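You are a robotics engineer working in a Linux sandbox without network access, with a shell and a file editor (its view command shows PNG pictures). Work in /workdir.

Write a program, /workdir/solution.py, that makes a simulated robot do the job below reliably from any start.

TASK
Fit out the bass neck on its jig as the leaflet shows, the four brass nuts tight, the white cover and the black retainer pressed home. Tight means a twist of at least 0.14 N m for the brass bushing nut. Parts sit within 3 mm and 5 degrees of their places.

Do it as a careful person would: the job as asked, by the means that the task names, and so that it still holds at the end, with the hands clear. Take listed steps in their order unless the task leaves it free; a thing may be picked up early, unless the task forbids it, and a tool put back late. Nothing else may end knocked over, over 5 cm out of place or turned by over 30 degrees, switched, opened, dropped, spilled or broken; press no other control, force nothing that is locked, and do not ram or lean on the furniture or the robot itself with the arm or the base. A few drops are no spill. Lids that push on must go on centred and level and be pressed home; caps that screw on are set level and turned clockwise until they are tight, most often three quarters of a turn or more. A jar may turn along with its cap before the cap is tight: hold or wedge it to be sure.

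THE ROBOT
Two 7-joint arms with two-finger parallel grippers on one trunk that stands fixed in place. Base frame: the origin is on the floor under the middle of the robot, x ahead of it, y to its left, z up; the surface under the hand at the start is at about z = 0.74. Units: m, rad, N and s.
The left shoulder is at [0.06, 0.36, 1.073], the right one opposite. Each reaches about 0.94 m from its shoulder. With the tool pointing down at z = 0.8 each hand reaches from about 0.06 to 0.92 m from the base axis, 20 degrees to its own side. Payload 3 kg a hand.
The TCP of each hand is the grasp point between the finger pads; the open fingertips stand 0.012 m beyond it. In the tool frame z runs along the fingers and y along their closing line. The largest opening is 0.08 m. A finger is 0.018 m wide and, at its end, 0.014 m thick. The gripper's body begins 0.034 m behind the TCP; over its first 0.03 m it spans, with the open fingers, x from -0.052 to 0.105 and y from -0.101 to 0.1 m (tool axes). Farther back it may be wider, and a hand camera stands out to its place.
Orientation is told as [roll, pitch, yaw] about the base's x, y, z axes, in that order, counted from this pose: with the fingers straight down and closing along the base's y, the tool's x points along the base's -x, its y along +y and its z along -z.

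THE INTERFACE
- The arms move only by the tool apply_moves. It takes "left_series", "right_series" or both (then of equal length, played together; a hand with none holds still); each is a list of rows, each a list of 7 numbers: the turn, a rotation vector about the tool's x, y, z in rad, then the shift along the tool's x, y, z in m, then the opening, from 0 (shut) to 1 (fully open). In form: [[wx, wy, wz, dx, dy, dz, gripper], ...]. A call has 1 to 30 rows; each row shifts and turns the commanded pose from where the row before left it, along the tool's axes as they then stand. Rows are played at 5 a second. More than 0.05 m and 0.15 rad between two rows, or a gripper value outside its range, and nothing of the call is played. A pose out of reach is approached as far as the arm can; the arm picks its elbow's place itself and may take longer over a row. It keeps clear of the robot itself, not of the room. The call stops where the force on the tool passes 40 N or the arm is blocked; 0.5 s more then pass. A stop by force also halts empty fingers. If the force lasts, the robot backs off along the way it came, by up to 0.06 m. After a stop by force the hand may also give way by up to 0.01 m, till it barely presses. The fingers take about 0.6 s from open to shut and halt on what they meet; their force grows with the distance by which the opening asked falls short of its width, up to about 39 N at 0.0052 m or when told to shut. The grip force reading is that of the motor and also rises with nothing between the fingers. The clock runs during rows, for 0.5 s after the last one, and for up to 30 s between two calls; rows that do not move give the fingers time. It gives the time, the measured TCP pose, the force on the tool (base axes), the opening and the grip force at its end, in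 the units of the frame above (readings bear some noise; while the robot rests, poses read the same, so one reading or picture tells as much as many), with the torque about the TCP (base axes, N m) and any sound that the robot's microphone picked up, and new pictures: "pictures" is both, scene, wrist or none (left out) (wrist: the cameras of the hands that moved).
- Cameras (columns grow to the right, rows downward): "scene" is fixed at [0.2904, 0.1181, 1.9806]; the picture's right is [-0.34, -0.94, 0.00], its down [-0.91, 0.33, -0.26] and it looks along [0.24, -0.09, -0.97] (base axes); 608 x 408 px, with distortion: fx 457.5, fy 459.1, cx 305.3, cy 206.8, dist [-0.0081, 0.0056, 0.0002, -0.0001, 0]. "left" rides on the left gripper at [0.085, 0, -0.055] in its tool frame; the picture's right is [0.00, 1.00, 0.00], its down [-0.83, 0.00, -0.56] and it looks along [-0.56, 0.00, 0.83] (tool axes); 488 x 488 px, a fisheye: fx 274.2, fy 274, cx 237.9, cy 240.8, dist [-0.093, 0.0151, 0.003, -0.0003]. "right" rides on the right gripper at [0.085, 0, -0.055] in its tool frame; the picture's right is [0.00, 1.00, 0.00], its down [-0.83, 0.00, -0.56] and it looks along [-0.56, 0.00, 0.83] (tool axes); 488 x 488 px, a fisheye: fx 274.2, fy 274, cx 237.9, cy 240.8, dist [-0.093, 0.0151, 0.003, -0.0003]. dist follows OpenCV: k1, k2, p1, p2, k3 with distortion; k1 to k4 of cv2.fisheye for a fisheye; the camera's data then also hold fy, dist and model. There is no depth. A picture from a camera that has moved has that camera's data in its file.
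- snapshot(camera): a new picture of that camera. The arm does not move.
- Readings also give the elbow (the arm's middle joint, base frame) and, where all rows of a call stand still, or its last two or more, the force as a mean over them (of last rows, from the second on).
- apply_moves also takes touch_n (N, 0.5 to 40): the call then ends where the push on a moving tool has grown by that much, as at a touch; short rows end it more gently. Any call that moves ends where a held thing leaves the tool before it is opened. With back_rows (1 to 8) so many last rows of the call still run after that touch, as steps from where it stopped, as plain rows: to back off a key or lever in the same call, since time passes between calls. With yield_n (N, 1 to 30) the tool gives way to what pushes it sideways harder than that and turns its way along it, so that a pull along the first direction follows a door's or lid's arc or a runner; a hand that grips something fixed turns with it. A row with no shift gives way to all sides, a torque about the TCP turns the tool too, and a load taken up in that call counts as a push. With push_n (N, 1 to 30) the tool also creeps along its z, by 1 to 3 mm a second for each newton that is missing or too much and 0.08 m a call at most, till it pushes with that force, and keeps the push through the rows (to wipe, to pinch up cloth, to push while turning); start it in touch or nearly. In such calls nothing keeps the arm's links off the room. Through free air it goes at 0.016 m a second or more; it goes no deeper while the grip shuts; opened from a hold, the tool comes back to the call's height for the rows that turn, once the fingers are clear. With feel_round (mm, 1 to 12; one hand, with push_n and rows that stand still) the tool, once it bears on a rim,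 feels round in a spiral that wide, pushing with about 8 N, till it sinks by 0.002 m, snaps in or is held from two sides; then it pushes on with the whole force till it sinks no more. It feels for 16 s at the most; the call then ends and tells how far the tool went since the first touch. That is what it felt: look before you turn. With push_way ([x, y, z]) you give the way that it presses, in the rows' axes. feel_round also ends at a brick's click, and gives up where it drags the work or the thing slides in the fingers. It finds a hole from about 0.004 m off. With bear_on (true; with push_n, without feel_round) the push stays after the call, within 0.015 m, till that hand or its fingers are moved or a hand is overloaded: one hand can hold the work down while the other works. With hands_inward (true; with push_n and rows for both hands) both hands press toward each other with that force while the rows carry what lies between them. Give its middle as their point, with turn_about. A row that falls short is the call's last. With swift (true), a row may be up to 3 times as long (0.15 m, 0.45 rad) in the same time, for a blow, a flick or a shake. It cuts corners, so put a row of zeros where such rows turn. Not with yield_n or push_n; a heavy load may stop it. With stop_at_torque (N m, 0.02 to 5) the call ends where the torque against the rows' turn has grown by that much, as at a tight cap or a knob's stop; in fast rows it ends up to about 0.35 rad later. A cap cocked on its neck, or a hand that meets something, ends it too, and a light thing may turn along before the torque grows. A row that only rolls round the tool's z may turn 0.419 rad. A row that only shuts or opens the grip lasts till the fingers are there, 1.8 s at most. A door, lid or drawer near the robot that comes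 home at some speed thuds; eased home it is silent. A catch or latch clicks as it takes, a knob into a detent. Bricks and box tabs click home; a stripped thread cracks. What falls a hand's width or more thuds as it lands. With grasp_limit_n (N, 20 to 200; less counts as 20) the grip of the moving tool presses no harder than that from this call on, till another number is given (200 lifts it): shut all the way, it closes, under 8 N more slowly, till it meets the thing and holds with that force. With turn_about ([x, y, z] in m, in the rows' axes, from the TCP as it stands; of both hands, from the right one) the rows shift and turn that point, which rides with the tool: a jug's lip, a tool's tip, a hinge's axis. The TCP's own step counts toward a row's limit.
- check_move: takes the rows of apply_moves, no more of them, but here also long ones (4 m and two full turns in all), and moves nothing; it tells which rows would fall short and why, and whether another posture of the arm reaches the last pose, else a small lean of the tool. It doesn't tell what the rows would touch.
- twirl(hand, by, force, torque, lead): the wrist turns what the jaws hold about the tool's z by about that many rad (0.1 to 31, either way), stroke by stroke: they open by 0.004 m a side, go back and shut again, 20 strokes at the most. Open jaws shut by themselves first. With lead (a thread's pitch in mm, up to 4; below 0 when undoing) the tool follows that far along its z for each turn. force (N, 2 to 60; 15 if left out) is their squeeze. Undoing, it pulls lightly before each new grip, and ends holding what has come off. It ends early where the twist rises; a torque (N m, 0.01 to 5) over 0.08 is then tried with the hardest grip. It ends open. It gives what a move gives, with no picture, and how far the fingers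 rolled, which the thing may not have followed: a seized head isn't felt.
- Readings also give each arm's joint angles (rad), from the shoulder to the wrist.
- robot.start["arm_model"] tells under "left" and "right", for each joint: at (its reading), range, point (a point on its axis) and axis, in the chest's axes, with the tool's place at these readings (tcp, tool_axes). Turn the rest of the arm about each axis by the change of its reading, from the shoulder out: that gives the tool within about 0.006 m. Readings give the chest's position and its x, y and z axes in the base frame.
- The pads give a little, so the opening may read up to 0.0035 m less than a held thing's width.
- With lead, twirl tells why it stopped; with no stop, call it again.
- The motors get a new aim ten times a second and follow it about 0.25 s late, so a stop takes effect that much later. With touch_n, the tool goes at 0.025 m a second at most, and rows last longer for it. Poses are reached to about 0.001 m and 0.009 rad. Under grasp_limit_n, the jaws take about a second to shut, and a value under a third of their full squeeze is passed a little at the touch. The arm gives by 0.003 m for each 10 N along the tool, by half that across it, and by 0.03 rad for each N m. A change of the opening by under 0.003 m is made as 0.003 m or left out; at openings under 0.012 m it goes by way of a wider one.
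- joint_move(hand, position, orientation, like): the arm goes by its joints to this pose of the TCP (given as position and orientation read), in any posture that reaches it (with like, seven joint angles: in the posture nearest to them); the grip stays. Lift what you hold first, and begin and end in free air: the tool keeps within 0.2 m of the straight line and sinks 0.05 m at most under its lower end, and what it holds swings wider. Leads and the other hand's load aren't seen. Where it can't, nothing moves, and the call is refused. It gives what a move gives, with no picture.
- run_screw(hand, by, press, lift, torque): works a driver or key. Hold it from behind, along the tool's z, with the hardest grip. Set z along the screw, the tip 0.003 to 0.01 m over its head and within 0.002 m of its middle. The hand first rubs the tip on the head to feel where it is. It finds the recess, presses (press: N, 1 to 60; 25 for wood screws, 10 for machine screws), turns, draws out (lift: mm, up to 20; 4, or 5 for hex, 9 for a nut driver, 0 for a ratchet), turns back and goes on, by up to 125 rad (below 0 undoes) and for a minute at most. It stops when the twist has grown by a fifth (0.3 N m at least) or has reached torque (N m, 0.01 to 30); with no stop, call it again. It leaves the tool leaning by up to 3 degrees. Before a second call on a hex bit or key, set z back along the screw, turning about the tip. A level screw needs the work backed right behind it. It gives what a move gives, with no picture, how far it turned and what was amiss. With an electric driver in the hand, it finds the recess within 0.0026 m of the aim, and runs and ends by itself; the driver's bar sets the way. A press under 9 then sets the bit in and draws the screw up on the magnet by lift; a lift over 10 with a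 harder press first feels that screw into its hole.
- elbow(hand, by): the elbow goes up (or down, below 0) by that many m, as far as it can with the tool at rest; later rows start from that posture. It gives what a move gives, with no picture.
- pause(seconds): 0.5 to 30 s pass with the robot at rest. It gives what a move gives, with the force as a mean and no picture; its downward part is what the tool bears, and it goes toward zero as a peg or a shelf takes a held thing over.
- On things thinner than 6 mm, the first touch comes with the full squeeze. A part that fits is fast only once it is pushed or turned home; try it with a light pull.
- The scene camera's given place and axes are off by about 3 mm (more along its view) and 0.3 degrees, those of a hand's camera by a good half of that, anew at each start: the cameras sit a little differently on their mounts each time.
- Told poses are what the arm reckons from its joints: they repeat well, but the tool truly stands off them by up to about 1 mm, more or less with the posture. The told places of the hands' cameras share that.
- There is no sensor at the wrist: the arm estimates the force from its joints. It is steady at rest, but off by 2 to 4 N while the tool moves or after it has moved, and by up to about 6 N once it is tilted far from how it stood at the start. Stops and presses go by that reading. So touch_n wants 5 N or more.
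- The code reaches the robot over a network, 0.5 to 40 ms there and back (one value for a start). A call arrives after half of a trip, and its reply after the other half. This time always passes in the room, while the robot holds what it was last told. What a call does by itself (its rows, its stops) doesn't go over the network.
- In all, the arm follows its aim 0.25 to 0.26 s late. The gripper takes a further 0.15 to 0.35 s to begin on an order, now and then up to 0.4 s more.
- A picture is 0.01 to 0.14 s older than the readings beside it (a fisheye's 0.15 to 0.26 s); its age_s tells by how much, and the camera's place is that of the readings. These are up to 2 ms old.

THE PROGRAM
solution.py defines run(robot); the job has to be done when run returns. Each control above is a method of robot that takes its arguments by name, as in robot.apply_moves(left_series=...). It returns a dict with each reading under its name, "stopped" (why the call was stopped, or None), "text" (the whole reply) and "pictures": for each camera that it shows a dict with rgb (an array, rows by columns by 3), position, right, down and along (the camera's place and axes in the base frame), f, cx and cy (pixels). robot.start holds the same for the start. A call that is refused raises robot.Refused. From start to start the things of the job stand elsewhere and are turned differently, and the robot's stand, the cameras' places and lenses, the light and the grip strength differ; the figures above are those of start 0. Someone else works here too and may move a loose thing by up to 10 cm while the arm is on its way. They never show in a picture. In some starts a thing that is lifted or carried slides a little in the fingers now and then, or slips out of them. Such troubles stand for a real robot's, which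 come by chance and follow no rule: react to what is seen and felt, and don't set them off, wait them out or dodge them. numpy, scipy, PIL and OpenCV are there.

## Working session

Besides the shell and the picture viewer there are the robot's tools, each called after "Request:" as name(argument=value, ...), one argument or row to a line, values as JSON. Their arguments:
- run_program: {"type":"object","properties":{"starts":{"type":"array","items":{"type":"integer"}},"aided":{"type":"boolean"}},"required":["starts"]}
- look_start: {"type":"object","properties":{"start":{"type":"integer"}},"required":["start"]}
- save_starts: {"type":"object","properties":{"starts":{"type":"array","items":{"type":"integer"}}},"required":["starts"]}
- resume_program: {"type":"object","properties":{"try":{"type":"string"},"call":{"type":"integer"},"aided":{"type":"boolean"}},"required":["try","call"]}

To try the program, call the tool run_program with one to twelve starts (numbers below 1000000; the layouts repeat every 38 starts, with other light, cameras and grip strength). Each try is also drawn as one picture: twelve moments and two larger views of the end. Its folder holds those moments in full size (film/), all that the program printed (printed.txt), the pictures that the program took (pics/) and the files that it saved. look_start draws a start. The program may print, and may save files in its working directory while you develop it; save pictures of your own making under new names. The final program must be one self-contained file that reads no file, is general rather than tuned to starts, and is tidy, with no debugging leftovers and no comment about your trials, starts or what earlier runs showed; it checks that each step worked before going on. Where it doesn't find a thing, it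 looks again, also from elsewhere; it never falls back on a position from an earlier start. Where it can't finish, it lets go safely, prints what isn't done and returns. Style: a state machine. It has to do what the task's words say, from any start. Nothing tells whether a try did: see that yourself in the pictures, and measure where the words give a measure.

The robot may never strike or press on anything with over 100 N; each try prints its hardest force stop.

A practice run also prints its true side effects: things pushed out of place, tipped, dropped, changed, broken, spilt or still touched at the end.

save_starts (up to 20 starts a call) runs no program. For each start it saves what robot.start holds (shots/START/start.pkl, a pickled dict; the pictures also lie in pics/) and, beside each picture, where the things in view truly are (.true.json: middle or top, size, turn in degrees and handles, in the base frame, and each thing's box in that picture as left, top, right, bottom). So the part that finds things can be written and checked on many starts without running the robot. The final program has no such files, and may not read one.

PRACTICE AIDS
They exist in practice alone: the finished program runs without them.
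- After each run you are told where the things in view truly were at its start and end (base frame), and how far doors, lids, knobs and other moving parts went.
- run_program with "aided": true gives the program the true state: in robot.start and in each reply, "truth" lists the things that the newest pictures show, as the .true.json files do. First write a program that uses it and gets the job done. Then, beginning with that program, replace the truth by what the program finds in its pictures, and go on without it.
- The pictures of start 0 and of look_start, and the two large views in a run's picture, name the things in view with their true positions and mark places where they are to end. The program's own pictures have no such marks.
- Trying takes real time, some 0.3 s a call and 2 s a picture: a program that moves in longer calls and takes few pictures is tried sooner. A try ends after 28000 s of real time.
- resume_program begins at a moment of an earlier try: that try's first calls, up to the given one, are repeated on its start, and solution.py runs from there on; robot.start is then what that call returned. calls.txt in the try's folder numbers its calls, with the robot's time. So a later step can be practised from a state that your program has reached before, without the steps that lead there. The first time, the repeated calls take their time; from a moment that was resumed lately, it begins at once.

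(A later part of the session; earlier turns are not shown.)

View /workdir/view/a.png

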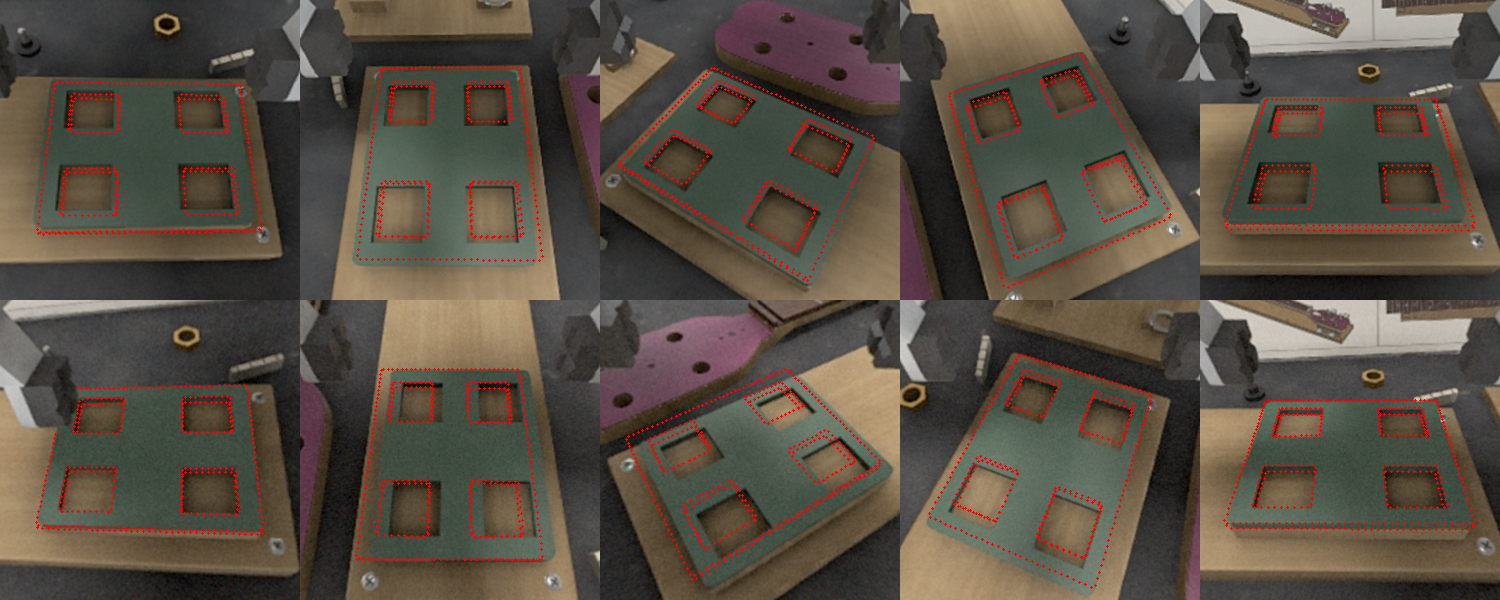

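```bash
cd /workdir && wc -l src/*.py && cat src/a_geometry.py src/b_models.py src/c_camera.py
```

```text
   181 src/a_geometry.py
    42 src/b_models.py
   193 src/c_camera.py
   196 src/d_hand.py
   176 src/e_scene.py
   240 src/f_finder.py
   203 src/g_planner.py
   246 src/h_bench.py
   601 src/i_skills.py
   149 src/j_job.py
  2227 total
import collections
import contextlib
import copy
import enum
import functools
import itertools
import math

import cv2
import numpy as np
from scipy import ndimage, optimize, spatial
from scipy.spatial.transform import Rotation

MM = 0.001
UP = np.array([0.0, 0.0, 1.0])
FINGERS_DOWN = np.diag([-1.0, 1.0, -1.0])


# ---------------------------------------------------------------- poses (4 x 4 matrices)

def turn(vector):
    return Rotation.from_rotvec(vector).as_matrix()


def turn_vector(matrix):
    return Rotation.from_matrix(matrix[:3, :3]).as_rotvec()


def pose(place=(0, 0, 0), axes=None, yaw=0.0):
    result = np.eye(4)
    result[:3, :3] = turn(UP * yaw) if axes is None else axes
    result[:3, 3] = place
    return result


def inverse(a):
    return pose(-a[:3, :3].T @ a[:3, 3], a[:3, :3].T)


def apply(a, points):
    return np.asarray(points, float) @ a[:3, :3].T + a[:3, 3]


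def shifted(a, by):
    return pose(a[:3, 3] + by, a[:3, :3])


def nudged(a, step):
    """The pose shifted by step[:3] and turned about its own origin by step[3:], both in outer axes."""
    return pose(a[:3, 3] + step[:3], turn(step[3:6]) @ a[:3, :3])


def step_between(a, b):
    """The step by which nudged() takes a to b."""
    return np.r_[b[:3, 3] - a[:3, 3], turn_vector(b[:3, :3] @ a[:3, :3].T)]


def gap(a, b):
    """Distance and angle between two poses."""
    return np.linalg.norm(a[:3, 3] - b[:3, 3]), np.linalg.norm(turn_vector(a[:3, :3].T @ b[:3, :3]))


def yaw_of(a):
    return np.arctan2(a[..., 1, 0] - a[..., 0, 1], a[..., 0, 0] + a[..., 1, 1])


def tilt_of(a):
    return math.acos(np.clip(a[2, 2], -1, 1))


def wrap(angle, period=2 * math.pi):
    return (angle + period / 2) % period - period / 2


def unit(vector):
    return vector / (np.linalg.norm(vector, axis=-1, keepdims=True) + 1e-12)


def turn_onto(a, b):
    """The least turn that takes the direction a to the direction b."""
    axis = np.cross(a, b)
    if np.linalg.norm(axis) < 1e-6:
        axis = 1e-9 * unit(np.cross(a, [0.0, 1.0, 0.0] if abs(a[1]) < 0.9 else [1.0, 0.0, 0.0]))
    return turn(axis / np.linalg.norm(axis) * math.atan2(np.linalg.norm(axis), a @ b))


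def pointing(yaw=0.0, pitch=0.0):
    """Tool axes with the fingers down, leant by pitch about their closing line and turned by yaw."""
    return turn(UP * yaw) @ turn([0, pitch, 0]) @ FINGERS_DOWN


# ---------------------------------------------------------------- shapes (drawn in mm, kept in m)

def box(length, width, x=0.0, y=0.0):
    return np.array([[-1, -1], [1, -1], [1, 1], [-1, 1]]) * [length / 2, width / 2] + [x, y]


def disc(diameter, x=0.0, y=0.0, sides=24):
    angles = (np.arange(sides) + 0.5) * 2 * math.pi / sides
    return np.c_[np.cos(angles), np.sin(angles)] * diameter / 2 + [x, y]


def mirrored(half):
    """A counter-clockwise outline from its half with y > 0, given with falling x."""
    half = np.array(half, float)
    return np.vstack([half, half[::-1] * [1, -1]])


class Shape:
    """A rigid thing made of upright prisms (outline, bottom, top), less the pits sunk into it."""

    def __init__(self, solids, pits=(), cell=0.2, spacing=1.5, creases=True):
        self.cell = cell * MM
        prisms = [(np.asarray(o, float) * MM, a * MM, b * MM, sign)
                  for group, sign in ((solids, 1), (pits, -1)) for o, a, b in group]
        self._paint(prisms)
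        self._trace(prisms, spacing * MM)
        self.sharp = creases & ((self.face_a * self.face_b).sum(1) < 0.7)
        self.solids = [np.vstack([np.c_[o, np.full(len(o), z)] for z in (a, b)]) for o, a, b, sign in prisms if sign > 0]
        self.corners = np.vstack(self.solids)
        self.middle = (self.corners.min(0) + self.corners.max(0)) / 2
        self.radius = np.linalg.norm(self.corners - self.middle, axis=1).max()

    def _paint(self, prisms):
        """Maps of the lowest and highest material over each cell, a little smaller than the thing."""
        flat = np.vstack([p[0] for p in prisms])
        self.origin = flat.min(0) - 3 * self.cell
        size = np.ceil((flat.max(0) - self.origin) / self.cell).astype(int) + 4
        self.low, self.high = np.full(size, np.inf), np.full(size, -np.inf)
        for outline, bottom, top, sign in prisms:
            mask = np.zeros(size, np.uint8)
            cv2.fillPoly(mask, [np.round((outline - self.origin)[:, ::-1] / self.cell * 16).astype(np.int32)], 1, shift=4)
            inside = (cv2.erode if sign > 0 else cv2.dilate)(mask, np.ones((3, 3), np.uint8)) > 0
            if sign > 0:
                self.low[inside] = np.minimum(self.low[inside], bottom)
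                self.high[inside] = np.maximum(self.high[inside], top)
            else:
                self.high[inside] = np.minimum(self.high[inside], bottom)

    def _trace(self, prisms, spacing):
        """Points along every edge, each with its direction and the normals of the two faces that meet there."""
        rows = []
        for outline, bottom, top, sign in prisms:
            sides = np.c_[np.roll(outline, -1, 0) - outline, np.zeros(len(outline))]
            normals = sign * np.cross(unit(sides), UP)
            for k, (corner, side, normal) in enumerate(zip(outline, sides, normals)):
                count = max(1, int(np.linalg.norm(side) / spacing + 0.137))
                for share in (np.arange(count) + 0.5) / count:
                    place = np.r_[corner, 0] + share * side
                    rows.append((place + UP * top, unit(side), normal, UP))
                    rows.append((place + UP * bottom, unit(side), normal, -sign * UP))
                count = int((top - bottom) / spacing + 0.137) if sign > 0 else 0
                for share in (np.arange(count) + 0.5) / count:
                    rows.append((np.r_[corner, bottom + share * (top - bottom)], UP, normal, normals[k - 1]))
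        self.points, self.ways, self.face_a, self.face_b = (np.array(c) for c in zip(*rows))

    def holds(self, points):
        """Which of these points (own frame) lie in the material."""
        index = np.rint((points[..., :2] - self.origin) / self.cell).astype(int)
        i, j = np.clip(index[..., 0], 0, self.low.shape[0] - 1), np.clip(index[..., 1], 0, self.low.shape[1] - 1)
        return (points[..., 2] > self.low[i, j] + 0.1 * MM) & (points[..., 2] < self.high[i, j] - 0.1 * MM)

    def filling(self, count):
        """Points spread evenly through the material."""
        points = np.random.default_rng(0).uniform(self.corners.min(0), self.corners.max(0), (40 * count, 3))
        return points[self.holds(points)][:count]

    def hides(self, points, eye):
        """Which of these points the thing hides from the eye (all in its own frame)."""
        ways = unit(eye - points)
        entry = np.maximum(((self.middle - points) * ways).sum(1) - self.radius, 0)
        steps = np.r_[np.arange(0.5, 6, 0.5), np.arange(6, 30, 1.0), np.arange(30, 80, 2.0)] * MM
        steps = steps[steps < 2 * self.radius]
        return self.holds(points[:, None] + ways[:, None] * (entry[:, None] + steps)[..., None]).any(1)

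    def seen_from(self, eye):
        """Indices of the edge points that show from the eye (own frame)."""
        sight = eye - self.points
        front_a, front_b = (sight * self.face_a).sum(1) > 0, (sight * self.face_b).sum(1) > 0
        index = np.nonzero((front_a != front_b) | (front_a & front_b & self.sharp))[0]
        return index[~self.hides(self.points[index], eye)]


# ---------------------------------------------------------------- the kit

TABLE = 0.740
PLATE_TOP = TABLE + 35.5 * MM
POCKET_FLOOR = TABLE + 30 * MM
HEAD_TOP = TABLE + 58.7 * MM
BOARD_TOP = TABLE + 8 * MM
POSTS = [(32.5, 24), (32.5, -24), (-32.5, 24), (-32.5, -24)]

# Jig and neck: the origin lies between the four posts, on the top face; x points to the headstock's tip.
PLATE = Shape([(box(115, 90), -5.5, 0)], [(box(28.6, 25.6, x, y), -5.5, 0) for x, y in POSTS], cell=0.3, spacing=3)
HEADSTOCK = mirrored([(76, 0.1), (78.4, 4.5), (80, 11), (80, 19.4), (77.3, 27.7), (71.3, 35.5), (63.7, 40), (53, 42.2),
                      (-50, 42.5), (-57.6, 42.1), (-65.2, 40), (-72.8, 36.2), (-80.3, 31.5), (-87.9, 25.8),
                      (-94, 22.1), (-101.6, 20.8), (-106.9, 20.6)])
SLOT_X, SLOT_FLOOR, COVER_X = -115.1, 6.9, -76.9
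HEAD = Shape([(HEADSTOCK, -14, 0), (box(4.7, 40.4, SLOT_X + 5.3), 0, 10.7),
              (mirrored([(-107.5, 20.2), (-200, 21.9)]), 2, SLOT_FLOOR), (mirrored([(SLOT_X - 3, 20.3), (-200, 21.9)]), 2, 10.7)],
             [(disc(14.8, x, y), -14, 0) for x, y in POSTS] + [(disc(5.7, sides=12), -8, 0), (disc(7.4, COVER_X, sides=12), -0.5, 0)]
             + [(disc(3.7, COVER_X + x, sides=8), -8, 0) for x in (-11.1, 11.1)], cell=0.3, spacing=2)
NECK = Shape([(HEADSTOCK, -14, 0), (mirrored([(-107.5, 20.2), (-150, 21)]), -14, 10.7),
              (mirrored([(-150, 21), (-667, 30.5)]), -14, 12)], cell=1, spacing=6)
JIG_BASE = Shape([(box(700, 120, -272.5), -35.5, -18)], cell=2, spacing=50)
CRADLE = Shape([(box(32, 86, -590), -18, 30)], cell=2, spacing=50)

# The parts board: the origin lies in the middle of its top face. The leaflet's lies at the right end of its foot.
BOARD = Shape([(box(219.7, 169.6), -8, 0), (box(30, 30, -70, 52), 0, 11.5), (box(36, 11, 0, 52), 0, 8)]
              + [(box(4.5, 24, x, 52), 0, 5) for x in (65.5, 75.5)] + [(box(9, 29, x, -55), 0, 8) for x in (-78, -26, 26, 78)],
              cell=0.5, spacing=4)
LEAFLET = Shape([(box(440, 200 - 0.4 * z, -215, 100 + 0.2 * z), 0, z + 10) for z in range(0, 290, 10)], cell=10, spacing=500)

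# Loose parts: the origin lies on the main axis, at the bottom.
MACHINE_HEAD = Shape([(box(20, 22), 0, 1.2), (box(23.6, 26), 1.2, 14.1), (disc(13.7), 14.1, 36), (disc(8.9), 36, 53.4),
                      (box(22, 4.2, 22.5), 9.6, 11.6), (mirrored([(57.8, 10.4), (52, 13.8), (46.1, 14.3), (33.5, 5.1)]), 10, 11.6)],
                     creases=False)
WASHER = Shape([(disc(22.6, sides=36), 0, 1.5)], [(disc(14.7), 0, 1.5)])
NUT = Shape([(disc(19 / math.cos(math.pi / 6), sides=6), 0, 8)], [(disc(14), 0, 8)], spacing=1.2)
BONE = Shape([(box(40, 5), 0, 11.2)], spacing=1.2)
COVER = Shape([(mirrored([(20.2, 2.6), (18.7, 4.5), (2.3, 9.05), (-17.8, 10.8), (-19.9, 8.7)]), 6.7, 9.8)]
              + [(disc(3.2, x, sides=8), 0, 6.7) for x in (-11, 11)], spacing=1.2)
RETAINER = Shape([(disc(4.9, sides=16), 0, 8.6), (disc(9), 8.6, 14.6), (disc(18.8, sides=32), 14.6, 19.5)], spacing=1.2)


# ---------------------------------------------------------------- pictures

CAMERA_SEAT = pose([0.085, 0, -0.055], np.c_[[0, 1, 0], unit(np.array([-0.125, 0, -0.085])), unit(np.array([-0.085, 0, 0.125]))])


def finger_boxes(width):
    """The pads and the upper fingers as (low, high) corners in the tool's frame."""
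    half = width / 2 / MM
    one = np.array([((-9, half, -8), (9, half + 14, 12)), ((-10, half + 5, -16), (10, half + 20, -8)),
                    ((-10.5, half + 8, -34), (10.5, half + 27, -16))])
    return np.vstack([one, np.sort(one * [1, -1, 1], 1)]) * MM


# The palm, the box on its back, the camera and the wrist.
BODY_BOXES = np.array([((-19, -102, -105), (19, 102, -34)), ((-52, -17, -81), (-19, 17, -45)),
                       ((72, -14, -85), (107, 14, -50)), ((-48, -48, -210), (48, 48, -100))]) * MM


class Picture:
    """A picture of a hand's camera, with the camera's and the tool's place when it was taken."""

    def __init__(self, shot, width, mount, offset, tint):
        self.rgb, self.tint = shot["rgb"].astype(np.float32), tint
        self.focal, self.centre = np.array([shot["f"], shot["fy"]]), np.array([shot["cx"], shot["cy"]])
        self.bend = np.array(shot["dist"], float)
        axes = Rotation.from_matrix(np.c_[shot["right"], shot["down"], shot["along"]]).as_matrix()
        self.told = pose(shot["position"] + offset, axes)
        self.place, self.tool, self.width = self.told @ mount, self.told @ inverse(CAMERA_SEAT), width

    @property
    def eye(self):
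        return self.place[:3, 3]

    def tones(self):
        """Lightness, warmth and greenness of each pixel, as logarithms, with the table's grey at zero."""
        levels = np.log((cv2.GaussianBlur(self.rgb, (0, 0), 0.7) + 10) / self.tint).astype(np.float32)
        return cv2.transform(levels, np.array([[1 / 3, 1 / 3, 1 / 3], [1, 0, -1], [-0.5, 1, -0.5]]))

    def edge_maps(self):
        """For eight directions of the normal, how clear an edge lies near each pixel."""
        smooth = cv2.GaussianBlur(self.rgb, (0, 0), 0.8)
        across, down = (cv2.Sobel(smooth, cv2.CV_32F, k, 1 - k) / 8 for k in (1, 0))
        uu, vv, uv = (across ** 2).sum(2), (down ** 2).sum(2), (across * down).sum(2)
        angle, power = 0.5 * np.arctan2(2 * uv, uu - vv), np.hypot(uu - vv, 2 * uv)
        clear = power / (power + (2 + 0.04 * smooth.mean(2)) ** 2)
        clear *= power / (cv2.dilate(power, np.ones((3, 3), np.uint8)) + 1e-6)
        maps = [cv2.dilate(clear * np.cos(angle - k * math.pi / 8) ** 6, np.ones((3, 3), np.uint8)) for k in range(8)]
        return np.array([cv2.GaussianBlur(one, (0, 0), 0.9) for one in maps])

    def from_tool(self):
        """The same picture with all places given in the tool's frame."""
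        other = copy.copy(self)
        other.place, other.tool = inverse(self.tool) @ self.place, np.eye(4)
        return other

    def project(self, points):
        local = (points - self.eye) @ self.place[:3, :3]
        radius = np.hypot(local[..., 0], local[..., 1]) + 1e-12
        angle = np.arctan2(radius, local[..., 2])
        bent = angle * np.polyval(np.r_[self.bend[::-1], 1], np.minimum(angle, 1.3) ** 2)
        return local[..., :2] * (bent / radius)[..., None] * self.focal + self.centre

    def sample(self, pixels, image=None, how=cv2.INTER_LINEAR):
        pixels = np.asarray(pixels, np.float32)
        count = pixels.size // 2
        table = np.resize(pixels, (-(-count // 1024), 1024, 2))
        image = self.rgb if image is None else image
        values = cv2.remap(image, table, None, how, borderMode=cv2.BORDER_REPLICATE)
        return values.reshape((-1,) + image.shape[2:])[:count].reshape(pixels.shape[:-1] + image.shape[2:])

    def shows(self, points, pixels=None):
        """Which points lie in the picture and are not hidden by the hand."""
        pixels = self.project(points) if pixels is None else pixels
        size = np.array(self.rgb.shape[1::-1])
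        seen = (pixels > 5).all(-1) & (pixels < size - 6).all(-1) & (np.linalg.norm(pixels - self.centre, axis=-1) < 265)
        back = inverse(self.tool)
        eye = apply(back, self.eye)
        rate = 1 / (apply(back, points) - eye + 1e-12)
        for low, high in [*finger_boxes(self.width), BODY_BOXES[0]]:
            a, b = (low - 1.2 * MM - eye) * rate, (high + 1.2 * MM - eye) * rate
            enter, leave = np.minimum(a, b).max(-1), np.maximum(a, b).min(-1)
            seen &= ~((enter < leave) & (enter < 1) & (leave > 0))
        return seen


# ---------------------------------------------------------------- fitting a shape's edges to pictures

def visible_edges(shape, place, picture, terrain=None):
    """Edge points of the placed shape that show: their indices, pixels and normals in the picture."""
    index = shape.seen_from(apply(inverse(place), picture.eye))
    points = apply(place, shape.points[index])
    pixels = picture.project(points)
    seen = picture.shows(points, pixels)
    if terrain:
        seen &= ~terrain.hides(points, picture.eye)
    index, pixels = index[seen], pixels[seen]
    along = unit(picture.project(apply(place, shape.points[index] + 0.1 * MM * shape.ways[index])) - pixels)
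    return index, pixels, along[:, ::-1] * [1, -1]


def nearest_edges(picture, pixels, normals, reach):
    """How far along each normal the best edge lies (pixels), and how clear it is (0 to 1)."""
    steps = np.arange(-reach - 1, reach + 1.01, 0.5)
    lanes = np.array([-1, 0, 1])[:, None] * (normals[:, ::-1] * [1, -1])[:, None, None]
    spots = pixels[:, None, None] + steps[:, None, None] * normals[:, None, None] + lanes
    colours = picture.sample(spots, how=cv2.INTER_CUBIC).mean(2)
    slope = np.linalg.norm(colours[:, 2:] - colours[:, :-2], axis=2)
    peak = np.zeros(slope.shape, bool)
    peak[:, 1:-1] = (slope[:, 1:-1] >= slope[:, 2:]) & (slope[:, 1:-1] >= slope[:, :-2])
    floor = 2.5 + 0.04 * colours.mean((1, 2))
    worth = peak * np.sqrt(slope) * np.exp(-(steps[1:-1] / reach) ** 2)
    row, best = np.arange(len(pixels)), np.clip(worth.argmax(1), 1, len(steps) - 4)
    before, top, after = (slope[row, best + k] for k in (-1, 0, 1))
    offset = steps[best + 1] + 0.25 * np.clip((before - after) / np.minimum(before - 2 * top + after, -1e-6), -2, 2)
    return offset, peak[row, best] * top ** 2 / (top ** 2 + floor ** 2)


Fit = collections.namedtuple("Fit", "place support count firmness")


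def fit(shape, guess, pictures, slack, reaches=(5, 3, 2, 1.5), terrain=None, pivot=None):
    """Moves the shape from the guess till its edges lie on those of the pictures.

    slack tells how far each of the six parts of a step may plausibly go, turning about the shape's origin or the pivot.
    The result's support is the share of the visible edges that were found, its firmness the information that the
    pictures give about the step.
    """
    at_pivot = np.eye(6)
    if pivot is not None:
        at_pivot[:3, 3:] = np.cross(np.eye(3), pivot - guess[:3, 3]).T
    place, prior = guess, at_pivot.T @ np.diag(1 / np.maximum(slack, 1e-6) ** 2) @ at_pivot
    support, count, firmness = 0.0, 0, np.zeros((6, 6))
    for reach in reaches:
        found = []
        for picture in pictures:
            index, pixels, normals = visible_edges(shape, place, picture, terrain)
            if len(index):
                offset, clear = nearest_edges(picture, pixels, normals, reach)
                points = apply(place, shape.points[index])
                pull = np.stack([((picture.project(points + 1e-5 * axis) - pixels) * normals).sum(1) / 1e-5
                                 for axis in np.eye(3)], 1)
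                found.append((np.c_[pull, np.cross(points - place[:3, 3], pull)], offset, clear))
        if not found:
            return Fit(place, 0.0, 0, firmness)
        rates, offset, clear = (np.concatenate(part) for part in zip(*found))
        drift, step = step_between(guess, place), np.zeros(6)
        for width in (reach, 0.5 * reach, 0.3 * reach, 0.3 * reach):
            weight = clear / (1 + ((offset - rates @ step) / width) ** 2)
            firmness = rates.T @ (weight[:, None] * rates)
            step = np.linalg.solve(firmness + prior, rates.T @ (weight * offset) - prior @ drift)
        place = nudged(place, step)
        support, count = float(np.mean(clear * np.exp(-((offset - rates @ step) / 0.9) ** 2))), len(offset)
    return Fit(place, support, count, firmness)


def slack(flat=0.0, height=0.0, lean=0.0, spin=0.0):
    """Plausible errors, in mm and degrees, as the six parts of a step."""
    return np.r_[np.array([flat, flat, height]) * MM, np.radians([lean, lean, spin])]


def calibrate(pictures, plate):
    """The plate's pose and the camera's true seat on its mount, from one hand's pictures of the plate; or None."""
    posture, guess, x = np.diag(slack(0.4, 0.4, 0.08, 0.08) ** 2), plate, np.zeros(9)

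    def unpack(x):
        return nudged(guess, np.r_[x[:2], 0, 0, 0, x[2]]), nudged(np.eye(4), x[3:])

    def misfit(x, sightings):
        plate, mount = unpack(x)
        parts = [root @ step_between(plate, told @ mount @ relative) for told, relative, root in sightings]
        return np.concatenate(parts + [x[3:] / slack(2.5, 2.5, 0.2, 0.2)])

    for widest in (10, 5, 3):
        sightings = []
        for picture in pictures:
            fits = [fit(PLATE, shifted(plate, UP * height), [picture], slack(4, 3, 0.1, 1.5), np.geomspace(widest, 1.5, 5))
                    for height in (0, -2.5 * MM)]
            seen = max(fits, key=lambda one: one.support)
            if seen.support > 0.4 and seen.count > 60:
                firmness = seen.firmness @ np.linalg.inv(np.eye(6) + posture @ seen.firmness)
                root = np.linalg.cholesky((firmness + firmness.T) / 2 + 1e-6 * np.eye(6)).T
                sightings.append((picture.told, inverse(picture.place) @ seen.place, root))
        if len(sightings) < 3:
            return None
        x = optimize.least_squares(misfit, x, x_scale=MM, loss="soft_l1", args=(sightings,)).x
        plate, mount = unpack(x)
        for picture in pictures:
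            picture.place = picture.told @ mount
    return plate, mount
```

```bash
cd /workdir && cat src/d_hand.py src/e_scene.py
```

```text
# ---------------------------------------------------------------- the robot

class Trouble(Exception):
    """A step did not work out."""


class Rig:
    """The robot with its two hands and its newest readings."""

    def __init__(self, robot):
        self.robot, self.reading = robot, robot.start
        self.left, self.right = Hand(self, "left"), Hand(self, "right")
        self.hands = (self.right, self.left)

    def other(self, hand):
        return self.left if hand is self.right else self.right

    def play(self, series, pictures="none", **options):
        """Plays each hand's rows; tells whether they ran to their end."""
        length = max(len(rows) for rows in series.values())
        for first in range(0, length, 30):
            last = min(first + 30, length)
            parts = {hand.side + "_series": (rows + [[0.0] * 6 + rows[-1][6:]] * length)[first:last]
                     for hand, rows in series.items()}
            self.reading = self.robot.apply_moves(pictures=pictures if last == length else "none", **parts, **options)
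            if self.reading["stopped"] or "out of reach" in self.reading["text"]:
                for hand in series:
                    hand.aim = hand.pose
                return False
        return True

    def go(self, targets, speed=0.24, rest=0, **options):
        """Moves the hands to their targets together; tells whether they got there without a stop."""
        count = max(hand.rows_needed(hand.aim, target, speed) for hand, target in targets.items())
        series = {hand: hand.rows(hand.aim, target, count) + [hand.row()] * rest for hand, target in targets.items()}
        return self.play(series, **options) and all([hand.arrive(target) for hand, target in targets.items()])


class Hand:
    """One arm with its gripper and camera.

    aim is the pose that its motors are taken to aim at. mount is how its camera truly sits, bias how far the tool's
    reading is off from what the camera's place tells, and offset brings that place into accord with the other hand's.
    """

    def __init__(self, rig, side):
        self.rig, self.side, self.sign = rig, side, 1 if side == "left" else -1
        self.shoulder = np.array([0.06, 0.36 * self.sign, 1.073])
        self.parking = pose([0.38, 0.55 * self.sign, 1.05], pointing())
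        self.mount, self.bias, self.offset, self.tint = np.eye(4), np.zeros(6), np.zeros(3), None
        self.aim, self.opening, self.easy_posture = self.pose, self.width, list(self.read("joint angles"))

    def read(self, name):
        return self.rig.reading[f"{self.side}_{name}"]

    @property
    def pose(self):
        axes = Rotation.from_euler("xyz", self.read("orientation")).as_matrix() @ FINGERS_DOWN
        return nudged(pose(self.read("position"), axes), self.bias)

    @property
    def width(self):
        return self.read("width")

    @property
    def last_joint(self):
        return self.read("joint angles")[6]

    @property
    def is_parked(self):
        return gap(self.aim, self.parking)[0] < 20 * MM

    def bearing(self, tools):
        return np.arctan2(tools[..., 1, 3] - self.shoulder[1], tools[..., 0, 3] - self.shoulder[0])

    def wrist(self, tools):
        """How far the last joint stands from the middle of its range at these poses."""
        return wrap(yaw_of(tools[..., :3, :3] @ FINGERS_DOWN) - self.bearing(tools) + self.sign * math.pi / 4)

    def spare_reach(self, tools):
        """How much farther the arm could stretch at these poses."""
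        way = tools[..., :3, 2]
        arm = tools[..., :3, 3] - 0.21 * way - self.shoulder
        return 0.719 - np.hypot((arm * way).sum(-1), np.linalg.norm(np.cross(arm, way), axis=-1) - 0.088)

    def strain(self, tools):
        """How awkward these poses are for the arm; infinite where it cannot take them."""
        lean, bearing, spare = np.arccos(np.clip(-tools[..., 2, 2], -1, 1)), self.bearing(tools), self.spare_reach(tools)
        sideways = tools[..., 1, 2] * np.cos(bearing) - tools[..., 0, 2] * np.sin(bearing)
        wrist = np.abs(self.wrist(tools)) + 0.8 * np.abs(sideways)
        cost = 1.5 * lean + 0.05 * wrist + np.maximum(wrist - 2, 0) + np.maximum(1 - spare / (30 * MM), 0)
        return np.where((lean < 1.1) & (wrist < 2.65) & (spare > 6 * MM), cost, np.inf)

    def drawn_in(self, tool, by):
        """The pose, moved level toward the shoulder."""
        return shifted(tool, by * unit((self.shoulder - tool[:3, 3]) * [1, 1, 0]))

    def swing(self, start, end):
        """The turn from one pose to the other: about the vertical, the way that the wrist allows, and the rest."""
        yaw = self.wrist(end) - self.wrist(start) + self.bearing(end) - self.bearing(start)
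        return yaw, turn_vector(start[:3, :3].T @ turn(-UP * yaw) @ end[:3, :3])

    def rows_needed(self, start, end, speed):
        yaw, rest = self.swing(start, end)
        return max(1, math.ceil(gap(start, end)[0] * 5 / speed), math.ceil((abs(yaw) + np.linalg.norm(rest)) / 0.145))

    def between(self, start, end, count):
        """The poses that cut the way from start to end into so many steps."""
        yaw, rest = self.swing(start, end)
        return [pose(start[:3, 3] + share * (end - start)[:3, 3], turn(UP * yaw * share) @ start[:3, :3] @ turn(rest * share))
                for share in np.linspace(0, 1, count + 1)]

    def row(self, roll=0.0, ahead=0.0):
        return [0.0, 0.0, float(roll), 0.0, 0.0, float(ahead), float(np.clip(self.opening / 0.08, 0, 1))]

    def rows(self, start, end, count):
        steps = [inverse(a) @ b for a, b in itertools.pairwise(self.between(start, end, count))]
        return [turn_vector(step).tolist() + step[:3, 3].tolist() + self.row()[6:] for step in steps]

    def arrive(self, target):
        """Takes in where the tool has come to rest; tells whether that is at the target."""
        far, turned = gap(self.pose, target)
        near = far < 8 * MM and turned < 0.08
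        self.aim = nudged(target, 0.4 * step_between(target, self.pose)) if near else self.pose
        return near

    def go(self, target, speed=0.24, **options):
        return self.rig.go({self: target}, speed, **options)

    def follow(self, stations, speed=0.24, rest=0, **options):
        """Moves through several poses in one go, with a short halt at each corner."""
        rows = []
        for start, end in itertools.pairwise([self.aim] + stations):
            rows += [self.row()] * bool(rows) + self.rows(start, end, self.rows_needed(start, end, speed))
        return self.rig.play({self: rows + [self.row()] * rest}, **options) and self.arrive(stations[-1])

    def land(self, target, tolerance):
        """Comes to the target, anew if need be, till the tool stands within the tolerance sideways."""
        arrived = self.go(target, 0.08, rest=1)
        for _ in range(5):
            miss = step_between(target, self.pose)
            if not arrived or np.linalg.norm(miss[:2]) < tolerance and np.linalg.norm(miss[3:]) < 0.012:
                break
            arrived = self.follow([shifted(target, np.array([1.5, 1.5, 3]) * MM), target], rest=1)
        return arrived

    def ease_to(self, target, force=7):
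        """Moves gently till the tool is at the target or bears on something; tells how far short it is held up."""
        way = unit((target - self.pose)[:3, 3])
        for _ in range(3):
            before = self.pose
            free = self.go(target, 0.025, touch_n=force)
            short, gone = (target - self.pose)[:3, 3] @ way, gap(self.pose, before)[0]
            if short < 0.6 * MM or not free and min(short, gone) < 2.5 * MM:
                break
        return 0.0 if free else short

    def push_down(self, force, rows, **options):
        """Plays the rows while pressing straight down with that force."""
        self.rig.play({self: rows}, push_n=force, push_way=(-self.pose[2, :3]).tolist(), **options)
        self.aim = self.pose

    def roll(self, angle, step, ahead=0.0, **options):
        """Turns the last joint (clockwise seen from the wrist) in rows of that step; tells whether nothing stopped it."""
        count = max(1, math.ceil(abs(angle) / step))
        done = self.rig.play({self: [self.row(angle / count, ahead / count)] * count}, **options)
        self.aim = self.pose
        return done

    def unwind(self):
        """Takes the arm by its joints to the parking place, in a posture like the one it began with."""
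        self.rig.reading = self.rig.robot.joint_move(hand=self.side, position=self.parking[:3, 3].tolist(),
                                                     orientation=[0.0, 0.0, 0.0], like=self.easy_posture)
        self.aim = self.pose

    def set_opening(self, width, **options):
        self.opening = width
        return self.rig.play({self: [self.row()]}, **options)

    def look(self):
        """A picture of the hand's camera, whose told place also shows how far the tool's reading is off."""
        self.rig.play({self: [self.row()]}, pictures="wrist")
        shot = self.rig.reading["pictures"][self.side]
        self.tint = table_tint(shot["rgb"]) if self.tint is None else self.tint
        picture = Picture(shot, self.width, self.mount, self.offset, self.tint)
        change = step_between(self.pose, picture.tool)
        self.bias, self.aim = self.bias + change, nudged(self.aim, change)
        return picture


def camera_on(spot, distance, yaw=0.0, pitch=0.0):
    """The tool's pose at which its camera looks straight at the spot."""
    axes = pointing(yaw, pitch)
    return pose(spot - axes @ (CAMERA_SEAT[:3, 3] + distance * CAMERA_SEAT[:3, 2]), axes)


# ---------------------------------------------------------------- the bench as a map

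GREY, WOOD, PAINT, LACQUER, FRETS, CLUTTER = range(6)


class Terrain:
    """The highest point over each square millimetre of the bench, and what sort of surface lies there."""

    CORNER, SIZE = np.array([0.1, -0.9]), (1200, 1900)

    def __init__(self):
        self.height, self.surface = np.full(self.SIZE, TABLE, np.float32), np.full(self.SIZE, GREY, np.uint8)

    @classmethod
    def cells(cls, points):
        index = np.rint((points[..., :2] - cls.CORNER) / MM).astype(int)
        return np.clip(index[..., 0], 0, cls.SIZE[0] - 1), np.clip(index[..., 1], 0, cls.SIZE[1] - 1)

    def at(self, points):
        return self.height[self.cells(points)]

    def add(self, shape, place, surfaces=CLUTTER):
        for corners, surface in zip(shape.solids, np.broadcast_to(surfaces, len(shape.solids))):
            points = apply(place, corners)
            rows, columns = self.cells(points)
            window = np.s_[rows.min():rows.max() + 1, columns.min():columns.max() + 1]
            mask = np.zeros(self.height[window].shape, np.uint8)
            cv2.fillConvexPoly(mask, cv2.convexHull(np.c_[columns - columns.min(), rows - rows.min()].astype(np.int32)), 1)
            raised = (mask > 0) & (self.height[window] < points[:, 2].max())
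            self.height[window][raised], self.surface[window][raised] = points[:, 2].max(), surface

    def grown(self, margin):
        """The same map with everything wider by the margin."""
        other, size = copy.copy(self), 2 * round(margin / MM) + 1
        other.height = cv2.dilate(self.height, cv2.getStructuringElement(cv2.MORPH_ELLIPSE, (size, size)))
        return other

    def hides(self, points, eye):
        ways, hidden = unit(eye - points), np.zeros(len(points), bool)
        for step in (2, 4, 6, 9, 12, 16, 21, 27, 34, 42, 52, 64, 80, 100, 130, 170):
            on_way = points + ways * step * MM
            hidden |= on_way[:, 2] < self.at(on_way) - 1 * MM
        return hidden


class Plan:
    """A grid over the bench on which pictures are laid as if they had been taken from straight above."""

    def __init__(self, low, high, cell):
        self.cell = cell
        self.flat = np.stack(np.meshgrid(*(np.arange(a, b, cell) for a, b in zip(low, high)), indexing="ij"), -1)

    def tones(self, picture, height, terrain=None, farthest=0.6):
        """The picture's tones at each cell, and how well the picture shows that cell (0: not at all)."""
        points = np.dstack([self.flat, np.broadcast_to(height, self.flat.shape[:2])])
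        distance = np.linalg.norm(points - picture.eye, axis=-1)
        seen = (distance < farthest) & (picture.eye[2] - points[..., 2] > 0.45 * distance)
        pixels = picture.project(points[seen])
        good = picture.shows(points[seen], pixels)
        if terrain:
            good &= ~terrain.hides(points[seen], picture.eye)
        seen[seen] = good
        tones = np.zeros(points.shape, np.float32)
        if good.any():
            tones[seen] = picture.sample(pixels[good], picture.tones)
        return tones, seen * (0.2 / distance) ** 2

    def blend(self, pictures, height):
        """The tones of all pictures together, and where any of them shows the bench."""
        tones, weights = (np.array(part) for part in zip(*(self.tones(picture, height) for picture in pictures)))
        return (tones * weights[..., None]).sum(0) / (weights.sum(0)[..., None] + 1e-9), weights.sum(0) > 0

    def disc(self, radius):
        size = 2 * round(radius / self.cell) + 1
        return cv2.getStructuringElement(cv2.MORPH_ELLIPSE, (size, size))

    def patch(self, mask, closing, opening):
        """The places of the largest patch in the mask, once gaps are closed and thin bits taken off."""
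        mask = cv2.morphologyEx(mask.astype(np.uint8), cv2.MORPH_CLOSE, self.disc(closing))
        labels, count = ndimage.label(cv2.morphologyEx(mask, cv2.MORPH_OPEN, self.disc(opening)))
        return self.flat[labels == 1 + np.bincount(labels.ravel())[1:].argmax()] if count else self.flat[:0, 0]


WHOLE_BENCH = Plan((0.2, -0.7), (1.15, 0.7), 3 * MM)


def table_tint(rgb):
    """The table's colour in a picture from high above, in which it is the commonest dark thing."""
    colours = cv2.blur(rgb.astype(np.float32), (5, 5))[100:300, 100:380].reshape(-1, 3) + 10
    return np.median(colours[colours.sum(1) < np.median(colours.sum(1))], 0) * 1.15


def frame_round(places, height):
    """The pose of the least rectangle round the places, with x along its length and to the robot's right."""
    middle, (length, width), angle = cv2.minAreaRect((places / MM).astype(np.float32))
    yaw = math.radians(angle if length > width else angle + 90)
    return pose([middle[0] * MM, middle[1] * MM, height], yaw=wrap(yaw + math.pi / 2, math.pi) - math.pi / 2)


def spot_plate(pictures):
    """The rough pose of the jig's green plate, or None."""
    tones, _ = WHOLE_BENCH.blend(pictures, PLATE_TOP)
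    places = WHOLE_BENCH.patch((tones[..., 2] > 0.14) & (tones[..., 1] < 0.35), 18 * MM, 12 * MM)
    return frame_round(places, PLATE_TOP) if len(places) > 400 else None


def best_fit(shape, guesses, pictures, loose, least):
    """The pose of the best supported fit from any of the guesses, or None."""
    fits = [fit(shape, guess, pictures, loose, (10, 8, 6, 4, 3, 2, 1.5)) for guess in guesses]
    best = max(fits, key=lambda one: one.support * (one.count > 50))
    return best.place if best.support > least and best.count > 50 else None


def nearest(pictures, spot, count):
    """Those of the pictures that show the spot best."""
    showing = [picture for picture in pictures if picture.shows(spot[None])[0]]
    return sorted(showing, key=lambda picture: np.linalg.norm(picture.eye - spot))[:count]


def find_neck(pictures):
    """The neck's pose, from its pink headstock, or None."""
    for height in (TABLE + 14 * MM, HEAD_TOP, HEAD_TOP + 20 * MM):
        tones, _ = WHOLE_BENCH.blend(pictures, height)
        places = WHOLE_BENCH.patch(tones[..., 2] < -0.22, 9 * MM, 12 * MM)
        if len(places) > 500:
            rough = frame_round(places, height)
            guesses = [rough @ pose(yaw=yaw) @ pose([x * MM, 0, 0]) for yaw in (0, math.pi) for x in (4, 12)]
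            neck = best_fit(HEAD, guesses, nearest(pictures, rough[:3, 3], 3), slack(6, 4, 2, 3), 0.35)
            if neck is not None:
                return neck
    return None


def find_board(pictures, jig):
    """The pose of the wooden parts board, or None."""
    tones, _ = WHOLE_BENCH.blend(pictures, BOARD_TOP)
    beside = apply(inverse(jig), np.dstack([WHOLE_BENCH.flat, tones[..., 0]]))[..., 0] > 85 * MM
    places = WHOLE_BENCH.patch(beside & (tones[..., 1] > 0.35) & (tones[..., 2] > -0.15), 3 * MM, 21 * MM)
    if len(places) < 1500:
        return None
    rough = frame_round(places, BOARD_TOP)
    return best_fit(BOARD, [rough, rough @ pose(yaw=math.pi)], nearest(pictures, rough[:3, 3], 5), slack(6, 0, 0, 3), 0.3)


def find_leaflet(pictures, jig):
    """The pose of the leaflet that leans behind the jig, from its white foot; at the worst, close behind the jig."""
    tones, _ = WHOLE_BENCH.blend(pictures, TABLE)
    offset = WHOLE_BENCH.flat - jig[:2, 3]
    behind = (offset[..., 0] > 80 * MM) & (offset[..., 1] > -0.4)
    white = behind & (tones[..., 0] > 0.45) & (tones[..., 1] < 0.35)
    places = WHOLE_BENCH.patch(white, 15 * MM, 15 * MM)
    if len(places) < 500:
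        return pose(apply(jig, [0.2, 0.11, TABLE - PLATE_TOP]), jig[:3, :3])
    ys = np.unique(places[:, 1])
    xs = np.array([places[places[:, 1] == y, 0].min() for y in ys])
    lines = [np.abs(xs - slope * (ys - y) - x) < 4 * MM for slope in np.arange(-0.3, 0.31, 0.015) for x, y in zip(xs[::4], ys[::4])]
    foot = max(lines, key=np.sum)
    slope, x = np.polyfit(ys[foot], xs[foot], 1)
    strip = (white & (np.abs(WHOLE_BENCH.flat @ [1, -slope] - x - 4 * MM) < 8 * MM)).any(0)
    runs, _ = ndimage.label(ndimage.binary_closing(strip, np.ones(4)))
    end = WHOLE_BENCH.flat[0, runs == 1 + np.bincount(runs)[1:].argmax(), 1].min()
    return pose([x + slope * end - 2 * MM, end, TABLE], yaw=-math.pi / 2 - math.atan(slope))


def find_table_corner(pictures, jig):
    """Where the table ends toward the robot (x) and to its right (y), from the brown rim of its grey top."""
    tones, seen = WHOLE_BENCH.blend(pictures, TABLE)
    warmth, offset = np.ma.masked_array(tones[..., 1], ~seen), WHOLE_BENCH.flat - jig[:2, 3]
    xs, ys = offset[:, 0, 0], offset[0, :, 1]
    corner = []
    for along, band, beyond in ((xs, warmth[:, np.abs(ys + 0.2) < 0.25], -0.1), (ys, warmth[np.abs(xs) < 0.24].T, -0.38)):
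        profile = np.ma.median(band, 1)
        corner.append(along[((profile[:-2] - profile[2:]).filled(0) * (along[2:] < beyond)).argmax() + 1])
    return jig[:2, 3] + corner
```

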